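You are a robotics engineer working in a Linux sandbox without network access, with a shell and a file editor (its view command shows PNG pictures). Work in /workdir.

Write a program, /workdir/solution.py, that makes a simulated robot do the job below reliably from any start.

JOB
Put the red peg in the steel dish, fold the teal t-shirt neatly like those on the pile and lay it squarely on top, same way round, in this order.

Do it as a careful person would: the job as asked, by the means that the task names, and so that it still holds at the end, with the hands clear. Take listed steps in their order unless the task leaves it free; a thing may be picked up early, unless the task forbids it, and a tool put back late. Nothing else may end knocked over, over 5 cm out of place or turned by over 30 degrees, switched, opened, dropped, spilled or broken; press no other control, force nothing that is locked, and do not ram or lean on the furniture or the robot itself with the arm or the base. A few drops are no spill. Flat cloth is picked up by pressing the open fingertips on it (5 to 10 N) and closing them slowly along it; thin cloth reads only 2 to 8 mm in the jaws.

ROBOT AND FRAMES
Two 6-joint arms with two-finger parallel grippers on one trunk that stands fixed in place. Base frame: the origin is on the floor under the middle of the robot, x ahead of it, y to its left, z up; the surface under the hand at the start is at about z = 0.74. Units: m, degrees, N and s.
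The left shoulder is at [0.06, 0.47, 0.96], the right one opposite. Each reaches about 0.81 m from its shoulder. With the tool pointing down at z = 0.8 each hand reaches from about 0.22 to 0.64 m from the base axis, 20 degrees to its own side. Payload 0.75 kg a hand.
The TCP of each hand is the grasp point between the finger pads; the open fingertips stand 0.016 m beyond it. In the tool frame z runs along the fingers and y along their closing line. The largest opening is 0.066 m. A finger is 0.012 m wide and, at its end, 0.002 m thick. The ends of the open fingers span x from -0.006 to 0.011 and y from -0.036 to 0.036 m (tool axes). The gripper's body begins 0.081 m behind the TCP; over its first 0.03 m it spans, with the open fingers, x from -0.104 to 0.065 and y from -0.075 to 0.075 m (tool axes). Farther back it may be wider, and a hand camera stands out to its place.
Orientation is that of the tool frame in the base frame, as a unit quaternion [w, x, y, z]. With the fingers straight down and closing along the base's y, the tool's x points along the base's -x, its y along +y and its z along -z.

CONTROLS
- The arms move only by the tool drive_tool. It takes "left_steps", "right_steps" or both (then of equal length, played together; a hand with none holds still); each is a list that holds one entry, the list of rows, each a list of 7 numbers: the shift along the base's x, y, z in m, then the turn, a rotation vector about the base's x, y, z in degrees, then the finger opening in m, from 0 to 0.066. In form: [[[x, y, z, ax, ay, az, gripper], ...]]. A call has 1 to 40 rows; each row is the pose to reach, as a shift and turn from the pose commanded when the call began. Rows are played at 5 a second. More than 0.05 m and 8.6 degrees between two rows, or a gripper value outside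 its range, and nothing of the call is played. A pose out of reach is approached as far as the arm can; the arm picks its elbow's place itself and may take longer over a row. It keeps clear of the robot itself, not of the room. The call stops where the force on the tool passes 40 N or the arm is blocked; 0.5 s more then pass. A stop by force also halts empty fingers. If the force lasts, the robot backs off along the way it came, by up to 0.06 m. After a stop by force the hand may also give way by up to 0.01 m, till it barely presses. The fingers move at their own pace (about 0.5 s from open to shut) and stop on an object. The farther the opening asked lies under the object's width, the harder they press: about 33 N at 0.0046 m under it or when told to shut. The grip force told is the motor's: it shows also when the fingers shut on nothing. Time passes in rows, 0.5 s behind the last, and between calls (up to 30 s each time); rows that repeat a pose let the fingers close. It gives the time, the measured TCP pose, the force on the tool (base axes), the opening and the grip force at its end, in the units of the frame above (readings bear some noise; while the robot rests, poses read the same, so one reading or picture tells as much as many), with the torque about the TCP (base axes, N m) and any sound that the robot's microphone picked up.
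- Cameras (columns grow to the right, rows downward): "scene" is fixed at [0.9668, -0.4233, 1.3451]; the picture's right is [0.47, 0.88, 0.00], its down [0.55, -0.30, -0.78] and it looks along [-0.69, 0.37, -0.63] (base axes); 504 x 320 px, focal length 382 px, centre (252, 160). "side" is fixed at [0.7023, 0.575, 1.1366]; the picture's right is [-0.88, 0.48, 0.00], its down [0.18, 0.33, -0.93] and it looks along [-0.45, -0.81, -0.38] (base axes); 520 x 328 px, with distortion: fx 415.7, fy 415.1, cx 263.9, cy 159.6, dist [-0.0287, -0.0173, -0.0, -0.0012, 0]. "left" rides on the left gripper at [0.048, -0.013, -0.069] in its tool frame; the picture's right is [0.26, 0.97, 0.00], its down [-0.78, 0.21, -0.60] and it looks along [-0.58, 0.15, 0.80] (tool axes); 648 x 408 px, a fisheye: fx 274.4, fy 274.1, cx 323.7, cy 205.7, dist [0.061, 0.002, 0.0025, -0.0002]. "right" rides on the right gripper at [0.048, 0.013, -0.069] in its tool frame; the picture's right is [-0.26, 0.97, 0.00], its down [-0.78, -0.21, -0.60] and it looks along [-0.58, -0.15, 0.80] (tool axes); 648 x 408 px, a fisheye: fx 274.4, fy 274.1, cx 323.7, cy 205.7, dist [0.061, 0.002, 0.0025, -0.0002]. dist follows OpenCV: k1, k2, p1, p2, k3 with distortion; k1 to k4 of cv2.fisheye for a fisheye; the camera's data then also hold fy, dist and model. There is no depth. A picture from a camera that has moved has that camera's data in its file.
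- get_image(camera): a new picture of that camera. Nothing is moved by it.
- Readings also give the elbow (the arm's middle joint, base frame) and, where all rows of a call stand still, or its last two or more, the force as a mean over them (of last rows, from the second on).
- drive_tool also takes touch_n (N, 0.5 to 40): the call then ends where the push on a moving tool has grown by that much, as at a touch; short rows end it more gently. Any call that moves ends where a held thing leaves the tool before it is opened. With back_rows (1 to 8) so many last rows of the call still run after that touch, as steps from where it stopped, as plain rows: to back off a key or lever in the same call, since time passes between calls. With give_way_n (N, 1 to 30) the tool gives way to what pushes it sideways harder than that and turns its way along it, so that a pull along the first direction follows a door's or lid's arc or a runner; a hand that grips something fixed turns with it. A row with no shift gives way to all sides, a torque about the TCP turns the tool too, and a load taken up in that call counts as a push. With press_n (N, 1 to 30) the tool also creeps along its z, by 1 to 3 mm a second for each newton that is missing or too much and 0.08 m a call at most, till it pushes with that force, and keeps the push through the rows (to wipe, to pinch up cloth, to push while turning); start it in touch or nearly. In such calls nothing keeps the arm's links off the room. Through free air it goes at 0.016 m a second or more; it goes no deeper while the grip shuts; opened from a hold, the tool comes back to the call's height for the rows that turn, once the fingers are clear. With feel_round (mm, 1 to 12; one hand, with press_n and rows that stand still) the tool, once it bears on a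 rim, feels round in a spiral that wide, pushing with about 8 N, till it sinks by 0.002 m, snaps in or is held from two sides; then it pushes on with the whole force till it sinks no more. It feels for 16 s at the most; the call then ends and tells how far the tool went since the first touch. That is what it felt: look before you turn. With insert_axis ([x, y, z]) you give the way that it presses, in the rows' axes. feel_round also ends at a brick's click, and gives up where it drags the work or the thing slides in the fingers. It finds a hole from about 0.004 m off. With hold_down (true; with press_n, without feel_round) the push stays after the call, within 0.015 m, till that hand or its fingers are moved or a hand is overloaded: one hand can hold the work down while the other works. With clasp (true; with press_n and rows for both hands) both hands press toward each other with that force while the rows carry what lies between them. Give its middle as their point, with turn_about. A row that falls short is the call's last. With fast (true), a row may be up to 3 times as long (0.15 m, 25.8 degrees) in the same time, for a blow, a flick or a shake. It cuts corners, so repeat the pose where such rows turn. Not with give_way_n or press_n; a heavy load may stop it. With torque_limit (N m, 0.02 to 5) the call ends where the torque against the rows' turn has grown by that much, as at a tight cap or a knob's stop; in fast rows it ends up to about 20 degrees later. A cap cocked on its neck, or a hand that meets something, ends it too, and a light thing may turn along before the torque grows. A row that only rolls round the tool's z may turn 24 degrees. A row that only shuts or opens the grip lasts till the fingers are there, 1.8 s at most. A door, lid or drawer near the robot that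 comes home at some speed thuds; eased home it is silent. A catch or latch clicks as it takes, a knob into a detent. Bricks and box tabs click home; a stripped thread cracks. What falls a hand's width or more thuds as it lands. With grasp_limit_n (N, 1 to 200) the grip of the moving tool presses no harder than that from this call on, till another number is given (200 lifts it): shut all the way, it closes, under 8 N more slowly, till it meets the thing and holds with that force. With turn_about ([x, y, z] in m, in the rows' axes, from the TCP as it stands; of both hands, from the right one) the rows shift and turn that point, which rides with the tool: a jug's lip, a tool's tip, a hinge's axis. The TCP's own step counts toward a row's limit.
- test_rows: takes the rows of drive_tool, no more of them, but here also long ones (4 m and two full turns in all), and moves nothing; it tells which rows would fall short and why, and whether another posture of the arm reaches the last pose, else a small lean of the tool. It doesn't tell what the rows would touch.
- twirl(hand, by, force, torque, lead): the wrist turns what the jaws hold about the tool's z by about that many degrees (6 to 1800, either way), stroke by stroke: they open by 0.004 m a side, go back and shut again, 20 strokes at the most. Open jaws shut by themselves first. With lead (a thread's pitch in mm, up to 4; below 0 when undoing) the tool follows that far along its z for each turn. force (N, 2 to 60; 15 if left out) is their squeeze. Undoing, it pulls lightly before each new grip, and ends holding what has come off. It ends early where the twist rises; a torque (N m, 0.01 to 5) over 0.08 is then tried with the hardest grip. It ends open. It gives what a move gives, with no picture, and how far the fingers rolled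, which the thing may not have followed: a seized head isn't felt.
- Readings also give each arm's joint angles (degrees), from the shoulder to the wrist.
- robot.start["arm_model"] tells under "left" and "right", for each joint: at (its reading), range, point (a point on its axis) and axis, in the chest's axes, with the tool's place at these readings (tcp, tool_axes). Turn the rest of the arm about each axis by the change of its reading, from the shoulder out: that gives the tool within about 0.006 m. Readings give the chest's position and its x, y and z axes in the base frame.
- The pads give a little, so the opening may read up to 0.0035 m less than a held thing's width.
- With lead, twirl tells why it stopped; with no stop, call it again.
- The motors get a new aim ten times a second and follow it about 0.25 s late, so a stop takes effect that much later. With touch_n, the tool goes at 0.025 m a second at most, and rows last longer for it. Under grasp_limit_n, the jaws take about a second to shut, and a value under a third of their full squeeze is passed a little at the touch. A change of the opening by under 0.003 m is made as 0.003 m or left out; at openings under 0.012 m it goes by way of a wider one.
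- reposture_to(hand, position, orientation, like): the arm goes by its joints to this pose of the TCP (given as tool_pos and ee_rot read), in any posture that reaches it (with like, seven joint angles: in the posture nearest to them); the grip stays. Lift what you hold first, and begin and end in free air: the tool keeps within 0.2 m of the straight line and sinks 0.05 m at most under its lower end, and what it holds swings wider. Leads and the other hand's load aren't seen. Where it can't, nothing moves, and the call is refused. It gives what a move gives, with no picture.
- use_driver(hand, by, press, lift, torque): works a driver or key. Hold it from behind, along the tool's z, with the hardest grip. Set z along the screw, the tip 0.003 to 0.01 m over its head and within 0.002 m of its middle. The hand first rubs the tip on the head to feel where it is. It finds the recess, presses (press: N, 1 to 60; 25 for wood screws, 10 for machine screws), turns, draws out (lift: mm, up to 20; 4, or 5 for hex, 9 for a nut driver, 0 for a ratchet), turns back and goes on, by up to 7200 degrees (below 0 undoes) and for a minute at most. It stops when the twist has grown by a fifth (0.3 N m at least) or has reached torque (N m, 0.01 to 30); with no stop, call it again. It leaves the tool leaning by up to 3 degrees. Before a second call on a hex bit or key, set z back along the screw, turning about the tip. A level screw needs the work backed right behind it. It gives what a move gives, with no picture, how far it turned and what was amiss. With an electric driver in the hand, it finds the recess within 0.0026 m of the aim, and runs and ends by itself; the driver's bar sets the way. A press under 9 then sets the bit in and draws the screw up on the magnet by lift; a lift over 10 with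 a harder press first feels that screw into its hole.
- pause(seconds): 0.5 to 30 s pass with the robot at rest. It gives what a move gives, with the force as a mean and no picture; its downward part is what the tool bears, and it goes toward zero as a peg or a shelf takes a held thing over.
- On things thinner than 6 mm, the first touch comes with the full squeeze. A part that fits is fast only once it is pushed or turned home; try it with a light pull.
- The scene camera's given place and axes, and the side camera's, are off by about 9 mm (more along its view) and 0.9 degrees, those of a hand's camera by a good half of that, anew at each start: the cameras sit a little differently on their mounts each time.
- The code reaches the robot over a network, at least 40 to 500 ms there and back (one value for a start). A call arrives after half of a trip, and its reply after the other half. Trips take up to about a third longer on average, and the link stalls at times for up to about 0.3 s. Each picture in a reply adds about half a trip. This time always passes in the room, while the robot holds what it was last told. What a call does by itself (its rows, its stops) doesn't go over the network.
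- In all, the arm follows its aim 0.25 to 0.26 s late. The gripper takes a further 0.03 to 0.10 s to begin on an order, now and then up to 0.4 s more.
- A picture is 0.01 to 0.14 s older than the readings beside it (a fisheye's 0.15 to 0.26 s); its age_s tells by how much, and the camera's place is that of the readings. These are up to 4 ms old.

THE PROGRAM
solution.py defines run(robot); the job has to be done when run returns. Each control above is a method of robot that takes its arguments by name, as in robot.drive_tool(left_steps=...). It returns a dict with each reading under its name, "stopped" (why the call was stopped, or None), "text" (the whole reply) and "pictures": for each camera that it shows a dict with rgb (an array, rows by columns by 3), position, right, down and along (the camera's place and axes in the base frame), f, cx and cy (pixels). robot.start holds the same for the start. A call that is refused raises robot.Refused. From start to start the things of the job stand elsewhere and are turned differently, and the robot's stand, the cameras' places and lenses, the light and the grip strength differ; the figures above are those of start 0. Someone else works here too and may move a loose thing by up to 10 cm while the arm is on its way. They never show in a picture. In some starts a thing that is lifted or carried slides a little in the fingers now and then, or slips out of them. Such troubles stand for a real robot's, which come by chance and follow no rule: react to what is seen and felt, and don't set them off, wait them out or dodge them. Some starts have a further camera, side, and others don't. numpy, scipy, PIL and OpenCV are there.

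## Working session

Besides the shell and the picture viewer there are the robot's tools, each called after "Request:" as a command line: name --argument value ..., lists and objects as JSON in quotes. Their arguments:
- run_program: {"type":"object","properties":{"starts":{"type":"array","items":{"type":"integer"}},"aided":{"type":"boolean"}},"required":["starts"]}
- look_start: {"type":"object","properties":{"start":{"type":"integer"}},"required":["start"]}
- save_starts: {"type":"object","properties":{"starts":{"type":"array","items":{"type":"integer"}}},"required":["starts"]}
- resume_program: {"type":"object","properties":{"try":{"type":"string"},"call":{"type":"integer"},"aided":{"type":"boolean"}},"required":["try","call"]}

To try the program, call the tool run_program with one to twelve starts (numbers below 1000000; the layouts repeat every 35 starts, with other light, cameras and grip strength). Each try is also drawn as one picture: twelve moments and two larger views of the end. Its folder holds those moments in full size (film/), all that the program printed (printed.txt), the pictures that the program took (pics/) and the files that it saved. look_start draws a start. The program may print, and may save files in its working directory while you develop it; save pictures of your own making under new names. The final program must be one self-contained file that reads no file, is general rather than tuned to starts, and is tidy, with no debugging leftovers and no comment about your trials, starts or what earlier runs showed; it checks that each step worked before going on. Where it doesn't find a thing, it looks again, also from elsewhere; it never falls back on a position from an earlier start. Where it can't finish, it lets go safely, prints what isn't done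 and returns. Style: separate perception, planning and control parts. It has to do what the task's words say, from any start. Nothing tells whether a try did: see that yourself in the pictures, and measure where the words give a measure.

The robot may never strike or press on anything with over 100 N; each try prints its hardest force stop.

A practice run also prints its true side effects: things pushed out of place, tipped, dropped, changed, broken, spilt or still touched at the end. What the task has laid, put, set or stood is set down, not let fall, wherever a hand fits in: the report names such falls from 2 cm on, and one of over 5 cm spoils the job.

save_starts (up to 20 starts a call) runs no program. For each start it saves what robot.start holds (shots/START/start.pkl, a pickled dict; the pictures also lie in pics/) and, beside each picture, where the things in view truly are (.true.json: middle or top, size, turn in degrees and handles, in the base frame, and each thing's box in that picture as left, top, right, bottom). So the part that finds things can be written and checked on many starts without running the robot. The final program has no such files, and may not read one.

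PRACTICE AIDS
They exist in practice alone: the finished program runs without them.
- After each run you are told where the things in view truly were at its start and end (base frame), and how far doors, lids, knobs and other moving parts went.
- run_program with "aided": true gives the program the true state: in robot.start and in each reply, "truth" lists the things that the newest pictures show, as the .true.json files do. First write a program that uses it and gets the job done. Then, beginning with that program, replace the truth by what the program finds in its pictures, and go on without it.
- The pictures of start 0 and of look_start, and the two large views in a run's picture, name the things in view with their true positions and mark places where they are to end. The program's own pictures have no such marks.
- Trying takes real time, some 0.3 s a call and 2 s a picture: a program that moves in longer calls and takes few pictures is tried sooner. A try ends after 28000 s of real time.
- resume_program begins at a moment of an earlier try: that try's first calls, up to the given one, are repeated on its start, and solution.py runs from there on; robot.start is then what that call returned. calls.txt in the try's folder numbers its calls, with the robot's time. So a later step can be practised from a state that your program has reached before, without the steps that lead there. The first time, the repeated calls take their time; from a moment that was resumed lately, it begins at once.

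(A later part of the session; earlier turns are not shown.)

```bash
cd /workdir; cat src/00_head.py src/40_job.py
```

```text
"""Put the red peg in the steel dish, fold the teal t-shirt and lay it on the pile.

Parts: geometry, perception (pictures to outlines), planning (outlines to hand paths),
control (hand paths to robot calls) and the job itself, which checks each step.
"""
from collections import namedtuple

import cv2
import numpy as np
from scipy.ndimage import map_coordinates
from scipy.optimize import least_squares
from scipy.spatial.transform import Rotation

HANDS = ("left", "right")
TABLE = 0.74
OPEN = 0.066


class GiveUp(Exception):
    """The job cannot be carried on."""


# ======================================================================================
# Geometry
# ======================================================================================

Pose = namedtuple("Pose", "tcp axes opening")
FINGERTIP = np.array([0.0043, 0.0, 0.016])


def turn(rotation_vector):
    return Rotation.from_rotvec(rotation_vector, degrees=True).as_matrix()


def turn_between(start, end):
    return Rotation.from_matrix(end @ start.T).as_rotvec(degrees=True)


def heading(degrees):
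    return np.array([np.cos(np.radians(degrees)), np.sin(np.radians(degrees))])


def bearing(vector):
    return np.degrees(np.arctan2(vector[1], vector[0]))


def wrap(degrees, period=360.0):
    return (degrees + period / 2) % period - period / 2


class Frame:
    """A place and a direction on the table: s runs along it and t to its left."""

    def __init__(self, origin, angle):
        self.origin = np.array(origin[:2], float)
        self.angle = float(angle)
        self.along = heading(angle)
        self.across = heading(angle + 90)

    def __call__(self, s, t):
        return self.origin + s * self.along + t * self.across

    def place(self, points):
        return self.origin + np.asarray(points) @ np.array([self.along, self.across])

    def local(self, points):
        return (np.asarray(points)[..., :2] - self.origin) @ np.array([self.along, self.across]).T

    def moved(self, s, t, angle=0.0, pivot=(0.0, 0.0)):
        """This frame turned about one of its own points and shifted along its own axes."""
        centre = self(pivot[0] + s, pivot[1] + t)
        return Frame(centre - Frame((0, 0), self.angle + angle)(*pivot), self.angle + angle)


def rectangle(s0, s1, t0, t1):
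    return np.array([(s0, t0), (s1, t0), (s1, t1), (s0, t1)])


def rounded_rectangle(length, width, radius):
    corners = rectangle(radius - length / 2, length / 2 - radius, radius - width / 2, width / 2 - radius)
    return np.array([corner + radius * heading(180 + 90 * i + angle)
                     for i, corner in enumerate(corners) for angle in range(0, 91, 30)])


def cut(polygon, start, end):
    """The part of a polygon to the left of the line through two points."""
    offset, line = polygon - start, np.subtract(end, start)
    side = line[0] * offset[:, 1] - line[1] * offset[:, 0]
    kept = []
    for a, b, side_a, side_b in zip(polygon, np.roll(polygon, -1, 0), side, np.roll(side, -1)):
        if side_a >= 0:
            kept.append(a)
        if side_a * side_b < 0:
            kept.append(a + (b - a) * side_a / (side_a - side_b))
    return np.array(kept) if len(kept) > 2 else polygon


def outside_by(points, polygon):
    """Signed distance of points from an anticlockwise polygon, positive outside it."""
    edge = np.roll(polygon, -1, 0) - polygon
    offset = points[:, None] - polygon
    share = np.clip((offset * edge).sum(-1) / ((edge * edge).sum(-1) + 1e-12), 0, 1)
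    gap = np.linalg.norm(offset - share[..., None] * edge, axis=-1).min(1)
    straddles = (offset[..., 1] >= 0) != (offset[..., 1] >= edge[:, 1])
    left_of = (edge[:, 0] * offset[..., 1] - edge[:, 1] * offset[..., 0]) * edge[:, 1] > 0
    return np.where((straddles & left_of).sum(1) % 2 == 1, -gap, gap)


class Chain:
    """An arm's kinematics, from the model that the robot gives."""

    JOINTS = [0, 1, 3, 4, 5, 6]

    def __init__(self, start, hand):
        model, chest = start["arm_model"][hand], np.array(start["chest position"])
        self.zero, self.limits, self.points, self.axes = (
            np.array(model[key], float)[self.JOINTS] for key in ("at", "range", "point", "axis"))
        self.points += chest
        self.axes /= np.linalg.norm(self.axes, axis=1, keepdims=True)
        self.tcp = np.array(model["tcp"]) + chest
        self.tool = Rotation.from_matrix(np.array(model["tool_axes"]).T).as_matrix()

    def forward(self, joints):
        """The TCP, the tool's axes and their change (m and rad) for a radian of each joint."""
        rotation, shift, axes, points = np.eye(3), np.zeros(3), [], []
        for axis, point, step in zip(self.axes, self.points, turn(self.axes * (joints - self.zero)[:, None])):
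            axes.append(rotation @ axis)
            points.append(rotation @ point + shift)
            shift = shift + rotation @ (point - step @ point)
            rotation = rotation @ step
        tcp = rotation @ self.tcp + shift
        return tcp, rotation @ self.tool, np.vstack([np.cross(axes, tcp - np.array(points)).T, np.array(axes).T])

    def inverse(self, pose, joints):
        """Joint angles near the given ones for a pose, and by how far they miss it."""
        weight = np.repeat([1.0, 0.2], 3)
        for _ in range(60):
            tcp, axes, jacobian = self.forward(joints)
            miss = np.r_[pose.tcp - tcp, np.radians(turn_between(axes, pose.axes))] * weight
            if np.linalg.norm(miss) < 1e-4:
                break
            jacobian = jacobian * weight[:, None]
            pull = jacobian.T @ miss
            free = np.where(pull > 0, joints < self.limits[:, 1], joints > self.limits[:, 0])
            jacobian = jacobian * free
            damping = 1e-4 + 0.2 * np.linalg.norm(miss)
            step = np.degrees(np.linalg.solve(jacobian.T @ jacobian + damping * np.eye(6), jacobian.T @ miss))
            joints = np.clip(joints + step * min(1, 10 / np.abs(step).max()), *self.limits.T)
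        return joints, np.linalg.norm(miss)


def nudged(pose, change):
    """A pose changed by a shift (m) and a turn (rad)."""
    return Pose(pose.tcp + change[:3], turn(np.degrees(change[3:])) @ pose.axes, pose.opening)


def raised(pose, height):
    return pose._replace(tcp=pose.tcp + [0, 0, height])


def blend(a, b, share):
    return Pose(a.tcp + share * (b.tcp - a.tcp), turn(share * turn_between(a.axes, b.axes)) @ a.axes,
                a.opening + share * (b.opening - a.opening))


# ======================================================================================
# The job
# ======================================================================================

V = {}


class Job:
    def __init__(self, robot):
        self.rig = Rig(robot)
        self.shirt = self.pile = self.peg = self.dish = None

    # ---- Looking round ----

    def get_bearings(self):
        rig = self.rig
        tag('cal')
        views = [rig.view(hand, rig.robot.start) for hand in HANDS]
        for left, right in ((((0.32, 0.20), 0.27, 0, 0), ((0.30, -0.15), 0.27, 0, 0)),
                            (((0.50, 0.22), 0.20, 0, 12), ((0.48, -0.14), 0.20, 20, 15)),
                            (((0.50, 0.27), 0.16, -80, 20), ((0.45, -0.10), 0.18, 80, 25)),
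                            (((0.30, 0.30), 0.17, -60, 10), ((0.31, -0.05), 0.17, 60, 15))):
            views += rig.look({"left": hand_pose(*left), "right": hand_pose(*right)})
        for hand in HANDS:
            rig[hand].eye.mount = find_mount([view for view in views if view.eye is rig[hand].eye])
        self.shirt, quality = calibrate(views, [rig[hand].eye for hand in HANDS])
        show(self.shirt, quality)
        tag('side')
        views = [view for view in views if view.eye is rig["right"].eye]
        near = []
        for spot, yaw in (((0.33, -0.38), 80), ((0.40, -0.33), 0)):
            near += rig.look({"right": look_pose("right", spot, yaw, 0.32)})
        self.pile = find_pile(near + views[:2], self.shirt.scale)
        self.dish = find_dish(near + views)
        self.peg = find_peg(near + views)
        report(self)

    # ---- The peg ----

    def pick_peg(self):
        rig = self.rig
        tag('peg')
        peg, yaw = self.peg, wrap(self.peg.angle - 20, 180) + 20
        for height in (0.12, 0.05, 0.05, 0.05):
            views = rig.look({"right": reaching_pose("right", peg.origin, height, tool_axes(yaw), OPEN)})
            expected, peg = peg, find_peg(views, peg.origin)
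            if peg is None:
                return None
            yaw = wrap(peg.angle - 20, 180) + 20 if height > 0.1 else yaw + wrap(peg.angle - yaw, 180)
            if height < 0.1 and np.linalg.norm(peg.origin - expected.origin) < 0.015:
                break
        grip = reaching_pose("right", peg.origin, 0.003, tool_axes(yaw), 0.04)
        rig.move({"right": raised(grip, 0.025)})
        rig.move({"right": grip}, step=0.01, trust=0.0)
        rig.move({"right": [grip._replace(opening=0.0)] * 3}, trust=0.0)
        held_at = rig["right"].tip[2] - TABLE
        rig.rise(["right"], 0.10)
        return held_at

    def put_peg_in_dish(self):
        rig = self.rig
        held_at = self.pick_peg()
        tag('dish')
        views = rig.look({"right": look_pose("right", self.dish.origin + [-0.07, 0.13], 0, 0.14, 0.0)})
        self.dish = find_dish(views, self.dish.origin) or self.dish
        log('  dish score', find_dish.score); report(self)
        yaw = wrap(self.dish.angle + 45, 180) - 45
        down = reaching_pose("right", self.dish.origin, held_at + 0.006, tool_axes(yaw))
        rig.go({"right": raised(down, 0.07)})
        rig.view("right")
        rig.move({"right": down}, step=0.012, trust=0.0)
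        rig.move({"right": [down._replace(opening=0.028)] * 3}, trust=0.0)
        rig.rise(["right"], 0.07)
        views = rig.look({"right": look_pose("right", self.dish.origin, yaw, 0.2)})
        self.peg, self.dish = find_peg(views, self.dish.origin, TABLE + 0.004), find_dish(views, self.dish.origin)
        report(self)

    # ---- The shirt ----

    def find_shirt(self, name):
        tag(name)
        frame, first, last = self.shirt.frame, self.shirt.outline[:, 0].min(), self.shirt.outline[:, 0].max()
        views = self.rig.look({"left": look_pose("left", frame(max(last - 0.11, first + 0.28), 0.015), frame.angle - 90),
                               "right": look_pose("right", frame(first + 0.025, 0.015), frame.angle - 90)})
        self.shirt, quality = search(views, self.shirt)
        show(self.shirt, quality)
        return views

    def slide(self, goal, spots, yaws):
        paths = slide_paths(self.shirt.frame, goal, {hand: np.array(spot) for hand, spot in spots.items()}, yaws, 0.006)
        self.rig.go({hand: raised(path[0], 0.1) for hand, path in paths.items()})
        self.rig.press_along(paths, V.get('sf', 6))
        self.rig.rise(HANDS, 0.06)
        self.shirt = self.shirt.but(goal)

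    def pinch(self, places, name, lean=0.0, sweep=0.015, tilt=0.0):
        """Pinch the shirt's edge at places (point, inward angle, facing, bite); gives the grips and local frames."""
        rig, grips, frames = self.rig, {}, {}

        def grip_in(hand, frame, extra):
            point, inward, facing, bite = places[hand]
            return EdgeGrip(hand, frame(*point), frame.angle + inward, facing, bite + extra, tilt, 0.0, lean, sweep)

        hands = list(places)
        for extra in (0.0, 0.006, 0.012):
            tag(name + ' hover')
            hover = {hand: grip_in(hand, frames.get(hand, self.shirt.frame), extra).at_edge(0.045 + self.shirt.thickness)
                     ._replace(opening=OPEN) for hand in hands}
            for hand, view in zip(hands, rig.look(hover)):
                frames[hand] = align([view], self.shirt, places[hand][0], 0.015, 0.003)[0].frame
                grips[hand] = grip_in(hand, frames[hand], extra)
                log('  local', hand, ((frames[hand](*places[hand][0]) - self.shirt.frame(*places[hand][0])) * 1000).round())
            rig.move({hand: grips[hand].at_edge(0.02 + self.shirt.thickness) for hand in hands})
            rig.press_along({hand: [grips[hand].at_edge(0.006 + self.shirt.thickness / 5, shut) for shut in np.linspace(0, 1, 9)]
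                             for hand in hands})
            tag(name + ' pinch'); [rig.view(hand) for hand in hands]
            hands = [hand for hand in hands if not rig.holds_cloth(hand)]
            if not hands:
                return grips, frames
            log('  MISSED', hands)
            rig.rise(hands, 0.04, 0.02)
        raise GiveUp("the cloth does not stay in the fingers")

    def fold_side(self, side, name):
        rig, k = self.rig, self.shirt.scale
        half = 0.0945
        mirror = {"left": half + V.get('wl', 0.013), "right": half + V.get('wr', 0.011)}
        bite = V.get('bite', 0.036)
        places = {"left": ((0.30 * k, side * 0.237 * k), -side * 90, -side, V.get('bl', bite)),
                  "right": ((0.025, side * 0.167 * k), -side * 90, side, bite)}
        grips, frames = self.pinch(places, name)
        paths = {}
        for hand, grip in grips.items():
            s, t = frames[hand].local(grip.spot)
            points = arch(grip.spot, frames[hand](s, 2 * side * mirror[hand] - t), V.get('rise', 0.7), (0.008, V.get('z1', 0.018)))
            paths[hand] = grip.carry(points, (0, -V.get('l1', 15)), 0, (grip.tilt, 0))
        rig.move({hand: path[:6] for hand, path in paths.items()}, step=0.03, trust=0.9)
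        rig.move({hand: path[6:] for hand, path in paths.items()}, step=0.03)
        tag(name + ' over'); [rig.view(hand) for hand in HANDS]
        rig.move({hand: release_path(hand, rig[hand].aim, -side * self.shirt.frame.across, V.get('gr', 0.014), V.get('comb', 0.03)) for hand in HANDS})
        self.shirt = self.shirt.but(**{"left" if side > 0 else "right": side * np.array([half - 0.01, half])})

    def fold_in_half(self):
        rig, shirt = self.rig, self.shirt
        middle = (shirt.folds["left"] + shirt.folds["right"]) / 2
        bite, apart = V.get('hb', 0.032), V.get('ht', 0.072)
        places = {"left": ((0.0, middle[0] + apart - 0.003), 6, 1, bite), "right": ((0.0, middle[0] - apart), 0, -1, bite)}
        rig.go({"left": hand_pose(shirt.frame(0.03, middle[0] + apart), 0.17, shirt.frame.angle + 90, -13),
                "right": hand_pose(shirt.frame(0.0, -0.19), 0.17, shirt.frame.angle - 90, -13)})
        grips, frames = self.pinch(places, 'half', tilt=V.get('htilt', -13))
        top = V.get('H', 0.26)
        centre = np.mean([grip.spot for grip in grips.values()], 0)
        pull = np.array(V.get('apex', (0.285, -0.15))) - centre
        spread = V.get('spread', 0.005)
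        spots = {hand: grip.spot + side * spread * shirt.frame.across for (hand, grip), side in zip(grips.items(), (1, -1))}
        rig.move({hand: grip.carry(descent(spots[hand] + pull, spots[hand], (top, 0.014), 0.0)[::-1], 0, 0, grip.tilt)
                  for hand, grip in grips.items()}, step=0.03, trust=0.9)
        tag('half lifted'); scene(rig)
        views = [rig.view(hand) for hand in HANDS]
        drag = top - 0.1 - pull @ shirt.frame.along
        far = (0.44 * shirt.scale, middle[1])
        found, quality = max((align(views, shirt.but(shirt.frame.moved(-drag - more, 0)), far, 0.03, 0.003, radius=0.13, swivel=10)
                              for more in (-0.03, 0, 0.03)), key=lambda pair: pair[1])
        show(found, quality); log('  dragged', shirt.frame.local(found.frame.origin).round(3), 'guess', round(drag, 3), 'far', found.frame(*far).round(3))
        frame = found.frame.moved(0, (found.folds["left"][1] + found.folds["right"][1]) / 2)
        twist = wrap(frame.angle - shirt.frame.angle)
        land = V.get('land', 0.425) * shirt.scale
        paths = {}
        for (hand, grip), side in zip(grips.items(), (1, -1)):
            end = frame(land - bite, side * (np.linalg.norm(grip.spot - centre) + spread))
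            points = descent(spots[hand] + pull, end, (top, V.get('hz', 0.028)), V.get('sag', 0.4))
            paths[hand] = grip.carry(points, (0, -V.get('hl', 10)), (0, twist + (8 if side > 0 else 0)), grip.tilt)
        rig.move(paths, step=0.03)
        tag('half over'); [rig.view(hand) for hand in HANDS]
        rig.move({hand: release_path(hand, rig[hand].aim, frame.along, 0.016, V.get('hcomb', 0.03)) for hand in HANDS})
        rig.go({"left": hand_pose((0.38, 0.22), 0.25, -160), "right": hand_pose((0.42, -0.15), 0.25, -36)})
        self.shirt = Garment(frame, shirt.scale).folded(0.185, 0.235)

    def lay_on_pile(self, views):
        rig, shirt = self.rig, self.shirt
        tag('pile')
        seen = rig.look({"left": look_pose("left", (0.35, 0.35)), "right": look_pose("right", self.pile.shirt.middle.origin + [0.03, 0], 0, 0.32)})[1:]
        self.pile = find_pile(seen, shirt.scale, self.pile) or self.pile
        report(self)
        tag('bundle')
        fold = np.mean(shirt.folds["waist"])
        view, = rig.look({"right": look_pose("right", shirt.frame(fold + 0.04, 0.065), shirt.frame.angle - 90, 0.17)})
        shirt, quality = align([view], shirt, slack=0.006)
        show(shirt, quality)
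        fold = np.mean(shirt.folds["waist"])
        middle = np.interp(fold + 0.07, (0, shirt.length), (shirt.folds["left"] + shirt.folds["right"]) / 2)
        inward = shirt.frame.angle + np.degrees(np.diff(shirt.folds["waist"])[0] / -0.2)
        bite = V.get('pb', 0.045)
        grip = EdgeGrip("right", shirt.frame(fold, middle + V.get("pt", 0.0)), inward, -1, bite, lean=V.get('pl', 0), sweep=0.02)
        tag('bundle hover')
        rig.look({"right": grip.at_edge(0.045)})
        rig.press_along({"right": [grip.at_edge(0.012, shut) for shut in np.linspace(0, 1, 9)]}, V.get('pf', 7))
        tag('bundle pinch'); rig.view("right")
        level = self.pile.top - TABLE + 0.005
        length = shirt.folded_length - bite
        goal = self.pile.shirt.middle
        twist = (goal.angle + 180 - inward) % 360
        high = level + length + 0.035
        apex = grip.spot + V.get('fwd', 0.08) * shirt.frame.along
        hang = V.get('hang', -15)
        points = descent(apex, grip.spot, (high, 0.015), V.get('lsag', 0.7))[::-1]
        n = V.get('ln', 11)
        rig.move({"right": grip.carry(points[:n], (grip.lean, hang)) + grip.carry(points[n:], hang)}, step=0.03, trust=0.9)
        tag('hanging'); scene(rig); rig.view("right")
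        end = goal(bite - shirt.folded_length / 2 - V.get('px', -0.003), 0)
        start = end + (length + V.get('drag', 0.01)) * goal.along
        rig.move({"right": grip.carry([np.r_[apex + (start - apex) * w, high] for w in np.linspace(0, 1, 8)], hang, (0, twist))}, step=0.03, twist=7)
        scene(rig); rig.view("right")
        path = grip.carry(descent(start, end, (level + length - V.get('dip', 0.0), level + V.get('pz', 0.024)), V.get('psag', 0.3)), (hang, V.get('pl1', 0)), twist)
        rig.move({"right": path[:6]}, step=0.02)
        tag('laying'); scene(rig); rig.view("right")
        rig.move({"right": path[6:]}, step=0.02)
        tag('laid'); rig.view("right")
        rig.move({"right": release_path("right", rig["right"].aim, -goal.along, V.get('pg', 0.024), V.get('pcomb', 0.02))})
        tag('end')
        rig.look({"right": look_pose("right", self.pile.shirt.middle.origin + [0.0, 0.03], 90, 0.3)})
        rig.look({"right": look_pose("right", self.pile.shirt.middle.origin + [0.01, 0], 0, 0.32)})
        rig.look({"right": hand_pose(self.pile.shirt.middle.origin + [0.03, 0.2], 0.12, 90, -15)}); scene(rig)

    def do(self):
        self.get_bearings()
        self.put_peg_in_dish()
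        tag('slide1')
        self.slide(Frame((0.47, -0.10), 84), {"left": (0.35, 0.06), "right": (0.06, -0.07)}, {"left": -30, "right": 10})
        self.find_shirt('rot')
        self.fold_side(1, 'near')
        self.find_shirt('near')
        tag('slide2')
        self.slide(Frame((0.32, -0.11), 90), {"left": (0.39, -0.03), "right": (0.05, -0.025)}, {"left": -30, "right": 40})
        self.find_shirt('slid')
        self.fold_side(-1, 'far')
        self.find_shirt('far')
        tag('slide3')
        middle = np.mean([self.shirt.folds["left"][0], self.shirt.folds["right"][0]])
        self.slide(Frame((0.363, -0.09), 54), {"left": (0.415, 0.0), "right": (0.04, middle)}, {"left": 0, "right": 80})
        self.find_shirt('strip')
        self.fold_in_half()
        self.lay_on_pile(self.find_shirt('half'))
```

```bash
cd /workdir; cat src/30_ctl.py src/20_plan.py
```

```text
# ======================================================================================
# Control
# ======================================================================================

class Arm:
    """One arm: where it is, where it is aimed, and what must be commanded to get it there."""

    # The joints trail their command by about this much (degrees), as their friction holds them back.
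    LAG = np.array([0.25, 1.1, 0.9, 0.7, 0.6, 0.5])
    # A pressing hand stays behind its command by this much (m) times the square of its reach (m).
    GIVE = 0.065
    # A free hand sags by this much (m) times the square of its reach (m).
    SAG = 0.05

    def __init__(self, hand, start):
        self.hand = hand
        self.chain = Chain(start, hand)
        self.eye = HandEye()
        self.read(start)
        self.lag = np.zeros(6)
        self.sent = self.reading
        self.stay()

    def read(self, reply):
        w, x, y, z = reply[self.hand + "_ee_rot"]
        self.reading = Pose(np.array(reply[self.hand + "_tool_pos"], float),
                            Rotation.from_quat([x, y, z, w]).as_matrix(),
                            float(np.clip(reply[self.hand + "_width"], 0, OPEN)))
        self.joints = np.array(reply[self.hand + "_joint angles"], float)[Chain.JOINTS]
        self.jacobian = self.chain.forward(self.joints)[2]
        self.force = np.array(reply[self.hand + "_wrist_force"])

    @property
    def pose(self):
        return nudged(self.reading, self.eye.error(self.jacobian))

    @property
    def tip(self):
        pose = self.pose
        return pose.tcp + pose.axes @ FINGERTIP

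    def stay(self, opening=None):
        """Aim at where the hand is."""
        self.aim = self.pose._replace(opening=self.reading.opening if opening is None else opening)
        self.aim_joints, self.aim_jacobian = self.joints, self.jacobian

    def command_for(self, pose):
        """Aim at the next pose; gives the command that makes up for the arm's errors and friction."""
        told = nudged(pose, -self.eye.error(self.aim_jacobian))
        joints = self.chain.inverse(told, self.aim_joints)[0]
        self.lag = np.clip(self.lag + 2 * (joints - self.aim_joints), -self.LAG, self.LAG)
        self.aim, self.aim_joints, self.aim_jacobian = pose, joints, self.chain.forward(joints)[2]
        return nudged(pose, self.aim_jacobian @ np.radians(self.lag) - self.eye.error(self.aim_jacobian))

    def rows_for(self, poses):
        origin, reach, rows = self.sent, self.aim_jacobian[2, 1], []
        for pose in poses:
            command = self.command_for(pose)
            shift, twist = command.tcp - self.sent.tcp, turn_between(self.sent.axes, command.axes)
            shift *= min(1, 0.047 / (np.linalg.norm(shift) + 1e-9))
            twist *= min(1, 8.4 / (np.linalg.norm(twist) + 1e-9))
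            self.sent = nudged(self.sent, np.r_[shift, np.radians(twist)])
            row = raised(self.sent, self.SAG * (self.aim_jacobian[2, 1] ** 2 - reach ** 2))
            rows.append(np.r_[row.tcp - origin.tcp, turn_between(origin.axes, row.axes), np.clip(pose.opening, 0, OPEN)].tolist())
        return rows

    def learn(self, share):
        """Let later commands make up for a share of what the hand has missed its command by."""
        felt = nudged(self.reading, self.aim_jacobian @ np.radians(self.lag))
        miss = np.r_[felt.tcp - self.sent.tcp, np.radians(turn_between(self.sent.axes, felt.axes))]
        self.sent = nudged(self.sent, share * miss)

    def note_press(self):
        """Take in that pressing has carried the command on, beyond what the fingers touch."""
        along = self.sent.axes[:, 2]
        depth = self.GIVE * self.jacobian[2, 1] ** 2
        self.sent = self.sent._replace(tcp=self.sent.tcp + along * (depth - (self.sent.tcp - self.reading.tcp) @ along))


class Rig:
    """Both arms and their cameras."""

    def __init__(self, robot):
        self.robot = robot
        self.arms = {hand: Arm(hand, robot.start) for hand in HANDS}

    def __getitem__(self, hand):
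        return self.arms[hand]

    def _note(self, reply):
        self.reply = reply
        for arm in self.arms.values():
            arm.read(reply)

    def view(self, hand, reply=None):
        reply = reply or self.robot.get_image(camera=hand)
        self.shown = reply
        arm = self[hand]
        return View(reply["pictures"][hand], arm.reading, arm.jacobian, arm.eye)

    def go(self, poses):
        """Take hands to poses through free air."""
        return self.move({hand: free_path(hand, self[hand].aim, pose) for hand, pose in poses.items()})

    def look(self, poses):
        """Take hands to poses and give what their cameras show there."""
        self.go(poses)
        return [self.view(hand) for hand in poses]

    def move(self, paths, step=0.043, twist=8.0, trust=0.6, **options):
        """Move hands together along lists of poses of equal length; tells whether they got through."""
        paths = {hand: [self[hand].aim] + (path if isinstance(path, list) else [path]) for hand, path in paths.items()}
        poses = {hand: [] for hand in paths}
        for legs in zip(*(zip(path, path[1:]) for path in paths.values())):
            count = int(np.ceil(max(1, *(np.linalg.norm(b.tcp - a.tcp) / step for a, b in legs),
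                                    *(np.linalg.norm(turn_between(a.axes, b.axes)) / twist for a, b in legs)) - 1e-6))
            for hand, (a, b) in zip(paths, legs):
                poses[hand] += [blend(a, b, (k + 1) / count) for k in range(count)]
        for first in range(0, len(poses[next(iter(poses))]), 40):
            steps = {hand + "_steps": [self[hand].rows_for(poses[hand][first:first + 40])] for hand in poses}
            self._note(self.robot.drive_tool(**steps, **options))
            halted = bool(self.reply["stopped"]) or "out of reach" in self.reply["text"]
            for hand in poses:
                if halted:
                    self[hand].stay(self[hand].aim.opening)
                    self[hand].learn(1.0)
                elif "press_n" in options:
                    self[hand].note_press()
                else:
                    self[hand].learn(trust)
            if halted:
                return False
        return True

    def press_along(self, paths, force=7.0):
        """Come down to the paths' first poses, then follow the paths with a steady push."""
        self.move({hand: raised(path[0], 0.012) for hand, path in paths.items()})
        self.move({hand: path[0] for hand, path in paths.items()}, step=0.01, trust=0.0)
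        return self.move({hand: [path[0]] + against_drift(hand, [path[0]] * 3 + path) for hand, path in paths.items()},
                         press_n=force)

    def rise(self, hands, height, opening=None):
        """Lift hands straight up, with the same opening or another."""
        aims = {hand: self[hand].aim if opening is None else self[hand].aim._replace(opening=opening) for hand in hands}
        return self.move({hand: raised(aim, height) for hand, aim in aims.items()}, step=0.03, trust=0.9)

    def holds_cloth(self, hand):
        return 0.0008 < self[hand].reading.opening < 0.02


# ======================================================================================
# Planning
# ======================================================================================

SHOULDERS = {"left": np.array([0.06, 0.47, 0.96]), "right": np.array([0.06, -0.47, 0.96])}
# The arm's links, its elbow's lowest place from the shoulder (out, up) and the front edge of the base (x, z).
FOREARM, STRETCH, HAND_LENGTH = 0.299, 0.58, 0.194
LOW_ELBOW = (0.284, 0.115)
BASE_EDGE = (0.168, 0.905)
COLUMN_ROOM = 0.175
GRIPPER_BODY = np.array([(x, side * y, z) for x, y in ((-0.104, 0.04), (-0.03, 0.075), (0.065, 0.075))
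                         for side in (-1, 1) for z in (-0.081, -0.111)])


def overreach(hand, pose):
    """By how far a pose lies beyond the arm's easy reach."""
    wrist = pose.tcp - HAND_LENGTH * pose.axes[:, 2] - SHOULDERS[hand]
    drop = max(LOW_ELBOW[1] - wrist[2] + 0.012, 0)
    return max(np.linalg.norm(wrist) - STRETCH, np.hypot(np.hypot(*wrist[:2]) - LOW_ELBOW[0], drop) - FOREARM)


def meets_base(pose):
    corners = pose.tcp + GRIPPER_BODY @ pose.axes.T
    wrist = pose.tcp - HAND_LENGTH * pose.axes[:, 2]
    return (((corners[:, 0] < BASE_EDGE[0]) & (corners[:, 2] < BASE_EDGE[1])).any()
            or min(np.hypot(*(wrist - shoulder)[:2]) for shoulder in SHOULDERS.values()) < COLUMN_ROOM)


def tip_pose(spot, height, axes, opening):
    """The pose with the fingertips over a spot and the lowest of them so high above the table."""
    rise = 0.005 * abs(axes[2, 0]) + opening / 2 * abs(axes[2, 1])
    return Pose(np.r_[spot, TABLE + height + rise] - axes @ FINGERTIP, axes, opening)


def tool_axes(yaw, tilt=0.0, lean=0.0):
    """Fingers down, with the camera facing yaw; tilt swings them that way and lean to the left of it."""
    return Rotation.from_euler("ZYX", [yaw, -tilt, lean], degrees=True).as_matrix() @ np.diag([-1.0, 1.0, -1.0])


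def hand_pose(spot, height, yaw, tilt=0.0, lean=0.0, opening=OPEN):
    return tip_pose(spot, height, tool_axes(yaw, tilt, lean), opening)


def reaching_pose(hand, spot, height, axes, opening=0.0):
    """Like tip_pose, but slanted as far as is needed to reach the spot or to keep off the base."""
    away = heading(bearing(spot - SHOULDERS[hand][:2]))
    pose = tip_pose(spot, height, axes, opening)
    for _ in range(60):
        if overreach(hand, pose) > 0:
            slant = [away[1], -away[0], 0]
        elif meets_base(pose):
            slant = [0, 1, 0]
        else:
            break
        pose = tip_pose(spot, height, turn(slant) @ pose.axes, opening)
    return pose


def look_pose(hand, spot, yaw=0.0, height=0.3, opening=OPEN):
    """A pose from which the hand's camera shows the surroundings of a spot."""
    spot = np.array(spot) - 0.05 * height * heading(yaw)
    while overreach(hand, hand_pose(spot, height, yaw, -8)) > 0:
        spot = spot - 0.005 * heading(bearing(spot - SHOULDERS[hand][:2]))
    while meets_base(hand_pose(spot, height, yaw, -8)):
        spot = spot + [0.005, 0]
    return hand_pose(spot, height, yaw, -8, opening=opening)


def wrist_roll(hand, pose):
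    """The last joint's angle for a pose with the fingers about straight down."""
    wrist = pose.tcp - HAND_LENGTH * pose.axes[:, 2] - SHOULDERS[hand]
    return wrap(bearing(-pose.axes[:, 0]) - bearing(wrist))


def free_path(hand, start, end):
    """A way through free air on which the wrist does not roll past its stop, and a moment's rest."""
    half = blend(start, end, 0.5)
    if abs(wrap(wrist_roll(hand, half) - (wrist_roll(hand, start) + wrist_roll(hand, end)) / 2)) > 90:
        half = half._replace(axes=half.axes @ turn([0, 0, 180]))
    return [half, end, end, end]


def against_drift(hand, path):
    """A path offset for how a pressing hand drifts outward, creeps along its fingers and lags by friction."""
    tips = np.array([pose.tcp[:2] for pose in path])
    steps = np.diff(tips, axis=0, prepend=tips[:1])
    offsets = []
    for pose, tip, step in zip(path, tips, steps):
        reach = tip - SHOULDERS[hand][:2]
        offsets.append(0.004 * step / (np.linalg.norm(step) + 0.0005) - 0.016 * reach
                       - 0.065 * (reach @ reach) * pose.axes[:2, 2])
    return [pose._replace(tcp=pose.tcp + np.r_[offset, 0]) for pose, offset in zip(path, offsets)]


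def slide_paths(start, end, spots, yaws, height):
    """Paths of fingertips that press on cloth and take it from one frame to another."""
    pivot = np.mean(list(spots.values()), 0)
    angle = wrap(end.angle - start.angle)
    shift = start.local(end(*pivot)) - pivot
    shares = np.linspace(0, 1, 1 + int(max(2, np.linalg.norm(shift) / 0.02, abs(angle) / 5.5)))
    frames = [start.moved(*shift * share, angle * share, pivot) for share in shares]
    return {hand: [reaching_pose(hand, frame(*(spot + 0.02 * share * (spot - pivot))), height,
                                 tool_axes(yaws[hand] + angle * share)) for frame, share in zip(frames, shares)]
            for hand, spot in spots.items()}


class EdgeGrip:
    """A pinch across the cloth's edge: one finger pins the cloth, the other sweeps the edge against it.

    The camera faces along the edge, to the left (facing 1) or the right (-1) of the inward direction.
    """

    def __init__(self, hand, edge, inward, facing, bite, tilt=0.0, level=0.0, lean=0.0, sweep=0.015):
        self.hand, self.edge, self.inward, self.facing = hand, np.array(edge), inward, facing
        self.level, self.lean, self.opening = level, lean, min(bite + sweep, OPEN)
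        self.spot = self.edge + bite * heading(inward)
        self.tilt = tilt
        while 0 <= self.tilt < 24 and overreach(hand, self.at_edge(0.0)) > 0:
            self.tilt += 1

    def axes(self, tilt, lean, twist=0.0):
        """A positive lean points the fingers inward."""
        return tool_axes(self.inward + twist + 90 * self.facing, tilt, -self.facing * lean)

    def at_edge(self, height, shut=0.0):
        opening = self.opening * (1 - shut)
        return tip_pose(self.spot - opening / 2 * heading(self.inward), self.level + height,
                        self.axes(self.tilt, self.lean), opening)

    def carry(self, points, leans, twists=0.0, tilts=0.0):
        """Poses through points (x, y, height), the lean and the twist changing evenly between two values."""
        angles = (np.linspace(*np.broadcast_to(pair, 2), len(points)) for pair in (tilts, leans, twists))
        return [reaching_pose(self.hand, point[:2], point[2], self.axes(*angle))
                for point, *angle in zip(np.array(points), *angles)]


def arch(start, end, rise, heights):
    """Points on half an ellipse from one spot to another."""
    angles = np.linspace(0, np.pi, 13)[1:]
    shares = (1 - np.cos(angles)) / 2
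    lift = rise * np.linalg.norm(end - start) / 2 * np.sin(angles)
    return np.c_[start + shares[:, None] * (end - start), np.interp(shares, (0, 1), heights) + lift]


def descent(start, end, heights, sag):
    """Points from over one spot down to another, on a quarter ellipse or, with a sag of 1, on its chord."""
    shares = np.linspace(0, 1, 11)
    forward = np.sin(shares * np.pi / 2) * (1 - sag) + shares * sag
    down = (1 - np.cos(shares * np.pi / 2)) * (1 - sag) + shares * sag
    return np.c_[start + forward[:, None] * (end - start), np.interp(down, (0, 1), heights)]


def release_path(hand, pose, direction, opening, comb):
    """Open a little, comb the cloth's edge flat along a direction and rise."""
    tip = pose.tcp + pose.axes @ FINGERTIP
    height = tip[2] - TABLE - 0.005 * abs(pose.axes[2, 0])
    steps = [(0, 0)] * 3 + [(comb * share, 0) for share in (1 / 3, 2 / 3, 1)] + [(comb, 0.025), (comb, 0.06)]
    return [reaching_pose(hand, tip[:2] + along * direction, height + up, pose.axes, opening) for along, up in steps]
```

Request:
resume_program --try "014_start14" --call 110

```text
start 14: the program ran to its end; ended at 211 s after 33 calls; force stops 0; side effects: none; picture: runs/015_start14/film.png
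truly, at the start (base frame, m): red peg middle [0.378, -0.248, 0.748], turned 121.0 degrees; tee dish top [0.51, -0.35, 0.744], turned -90.0 degrees; teal t-shirt middle [0.451, 0.131, 0.742], its own corners (two of the hem, then the upper outer ends) [[0.216, -0.03, 0.742], [0.223, 0.303, 0.742], [0.572, 0.381, 0.743], [0.56, -0.124, 0.743]], the middle of its top edge [0.654, 0.126, 0.742], 100% lying open; steel dish middle [0.51, -0.35, 0.754], turned -90.0 degrees; folded orange t-shirt middle [0.303, -0.426, 0.792], turned -89.0 degrees; folded yellow t-shirt middle [0.316, -0.426, 0.771], turned -88.0 degrees; folded red t-shirt middle [0.308, -0.423, 0.75], turned -90.0 degrees; red peg box middle [0.38, -0.605, 0.755], turned -3.0 degrees
truly, at the end (base frame, m): red peg middle [0.501, -0.353, 0.752], turned 87.0 degrees; tee dish top [0.51, -0.35, 0.744], turned -90.0 degrees; teal t-shirt middle [0.29, -0.429, 0.82], its own corners (two of the hem, then the upper outer ends) [[0.402, -0.377, 0.804], [0.394, -0.428, 0.804], [0.297, -0.388, 0.816], [0.299, -0.455, 0.817]], the middle of its top edge [0.382, -0.407, 0.833], 23% lying open; folded orange t-shirt middle [0.303, -0.426, 0.792], turned -89.0 degrees; folded yellow t-shirt middle [0.316, -0.426, 0.771], turned -88.0 degrees; folded red t-shirt middle [0.308, -0.423, 0.75], turned -90.0 degrees; steel dish middle [0.51, -0.35, 0.754], turned -90.0 degrees; green key cap middle [0.32, 0.485, 0.75], turned 180.0 degrees; silver key cap middle [0.245, 0.485, 0.75], turned 180.0 degrees; silver key cap middle [0.32, 0.54, 0.75], turned -180.0 degrees; black display block middle [0.415, 0.54, 0.746], turned -90.0 degrees; silver key cap middle [0.245, 0.54, 0.75], turned -180.0 degrees; silver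 key cap middle [0.32, 0.595, 0.75], turned 180.0 degrees; red key cap middle [0.245, 0.595, 0.75], turned 180.0 degrees; red peg box middle [0.38, -0.605, 0.755], turned -3.0 degrees; yellow laundry soap middle [0.245, -0.605, 0.755], turned 3.0 degrees
014_start14 {'hang': -35, 'pb': 0.05, 'dip': 0.02, 'drag': 0.03, 'pt': 0.008}
real 281
```

Request:
resume_program --try "014_start19" --call 110

```text
start 19: the program ran to its end; ended at 250 s after 33 calls; force stops 1, the hardest at 40 N; side effects: none; picture: runs/016_start19/film.png
truly, at the start (base frame, m): red peg middle [0.309, -0.159, 0.748], turned -157.0 degrees; tee dish top [0.56, -0.35, 0.744], turned -90.0 degrees; teal t-shirt middle [0.483, 0.133, 0.742], its own corners (two of the hem, then the upper outer ends) [[0.297, -0.083, 0.742], [0.219, 0.241, 0.742], [0.536, 0.405, 0.743], [0.653, -0.085, 0.743]], the middle of its top edge [0.68, 0.181, 0.742], 100% lying open; folded orange t-shirt middle [0.341, -0.415, 0.792], turned -91.0 degrees; folded yellow t-shirt middle [0.353, -0.417, 0.771], turned -89.0 degrees; folded red t-shirt middle [0.345, -0.413, 0.75], turned -92.0 degrees; steel dish middle [0.56, -0.35, 0.754], turned -90.0 degrees
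truly, at the end (base frame, m): red peg middle [0.557, -0.353, 0.752], turned 92.0 degrees; tee dish top [0.56, -0.35, 0.744], turned -90.0 degrees; teal t-shirt middle [0.339, -0.409, 0.818], its own corners (two of the hem, then the upper outer ends) [[0.474, -0.349, 0.81], [0.437, -0.428, 0.804], [0.328, -0.369, 0.816], [0.351, -0.448, 0.807]], the middle of its top edge [0.424, -0.374, 0.826], 25% lying open; folded orange t-shirt middle [0.341, -0.415, 0.792], turned -91.0 degrees; folded yellow t-shirt middle [0.353, -0.417, 0.771], turned -89.0 degrees; folded red t-shirt middle [0.345, -0.413, 0.75], turned -92.0 degrees; steel dish middle [0.56, -0.35, 0.754], turned -90.0 degrees; green key cap middle [0.37, 0.485, 0.75], turned 180.0 degrees; silver key cap middle [0.295, 0.485, 0.75], turned 180.0 degrees; silver key cap middle [0.37, 0.54, 0.75], turned 180.0 degrees; silver key cap middle [0.295, 0.54, 0.75], turned 180.0 degrees; black display block middle [0.465, 0.54, 0.746], turned -90.0 degrees; silver key cap middle [0.37, 0.595, 0.75], turned 180.0 degrees; red key cap middle [0.295, 0.595, 0.75], turned 180.0 degrees; red peg box middle [0.43, -0.605, 0.755], turned -3.0 degrees; yellow laundry soap middle [0.295, -0.605, 0.755], turned 3.0 degrees
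014_start19 {'hang': -35, 'pb': 0.05, 'dip': 0.02, 'drag': 0.03, 'ln': 5, 'fwd': 0.11, 'lsag': 1.4}
real 472
```

Request:
resume_program --try "013_start0" --call 110

```text
start 0: the program ran to its end; ended at 264 s after 33 calls; force stops 0; side effects: none; picture: runs/017_start0/film.png
truly, at the start (base frame, m): red peg middle [0.318, -0.205, 0.748], turned -177.0 degrees; tee dish top [0.56, -0.35, 0.744], turned -90.0 degrees; teal t-shirt middle [0.492, 0.151, 0.742], its own corners (two of the hem, then the upper outer ends) [[0.312, -0.07, 0.742], [0.225, 0.252, 0.742], [0.537, 0.425, 0.743], [0.668, -0.062, 0.743]], the middle of its top edge [0.688, 0.204, 0.742], 100% lying open; folded orange t-shirt middle [0.345, -0.433, 0.792], turned -87.0 degrees; folded yellow t-shirt middle [0.358, -0.431, 0.771], turned -86.0 degrees; steel dish middle [0.56, -0.35, 0.754], turned -90.0 degrees; folded red t-shirt middle [0.351, -0.428, 0.75], turned -89.0 degrees; red peg box middle [0.43, -0.605, 0.755], turned -3.0 degrees; yellow laundry soap middle [0.295, -0.605, 0.755], turned 3.0 degrees; green starch box middle [0.42, -0.7, 0.756], turned 1.0 degrees; purple whitener bottle middle [0.53, -0.71, 0.775], turned -90.0 degrees
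truly, at the end (base frame, m): red peg middle [0.551, -0.352, 0.752], turned 88.0 degrees; tee dish top [0.557, -0.351, 0.744], turned -90.0 degrees; teal t-shirt middle [0.342, -0.436, 0.82], its own corners (two of the hem, then the upper outer ends) [[0.454, -0.386, 0.827], [0.478, -0.505, 0.797], [0.357, -0.381, 0.824], [0.353, -0.493, 0.808]], the middle of its top edge [0.436, -0.427, 0.813], 23% lying open; folded orange t-shirt middle [0.345, -0.433, 0.792], turned -87.0 degrees; folded yellow t-shirt middle [0.358, -0.431, 0.771], turned -86.0 degrees; folded red t-shirt middle [0.351, -0.428, 0.75], turned -89.0 degrees; steel dish middle [0.557, -0.351, 0.754], turned -90.0 degrees; green key cap middle [0.37, 0.485, 0.75], turned 180.0 degrees; silver key cap middle [0.295, 0.485, 0.75], turned 180.0 degrees; silver key cap middle [0.37, 0.54, 0.75], turned 180.0 degrees; silver key cap middle [0.295, 0.54, 0.75], turned 180.0 degrees; black display block middle [0.465, 0.54, 0.746], turned -90.0 degrees; silver key cap middle [0.37, 0.595, 0.75], turned 180.0 degrees; red key cap middle [0.295, 0.595, 0.75], turned 180.0 degrees; red peg box middle [0.43, -0.605, 0.755], turned -3.0 degrees; yellow laundry soap middle [0.295, -0.605, 0.755], turned 3.0 degrees
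013_start0 {'hang': -30, 'pb': 0.05, 'dip': 0.02, 'drag': 0.03}
real 742
```

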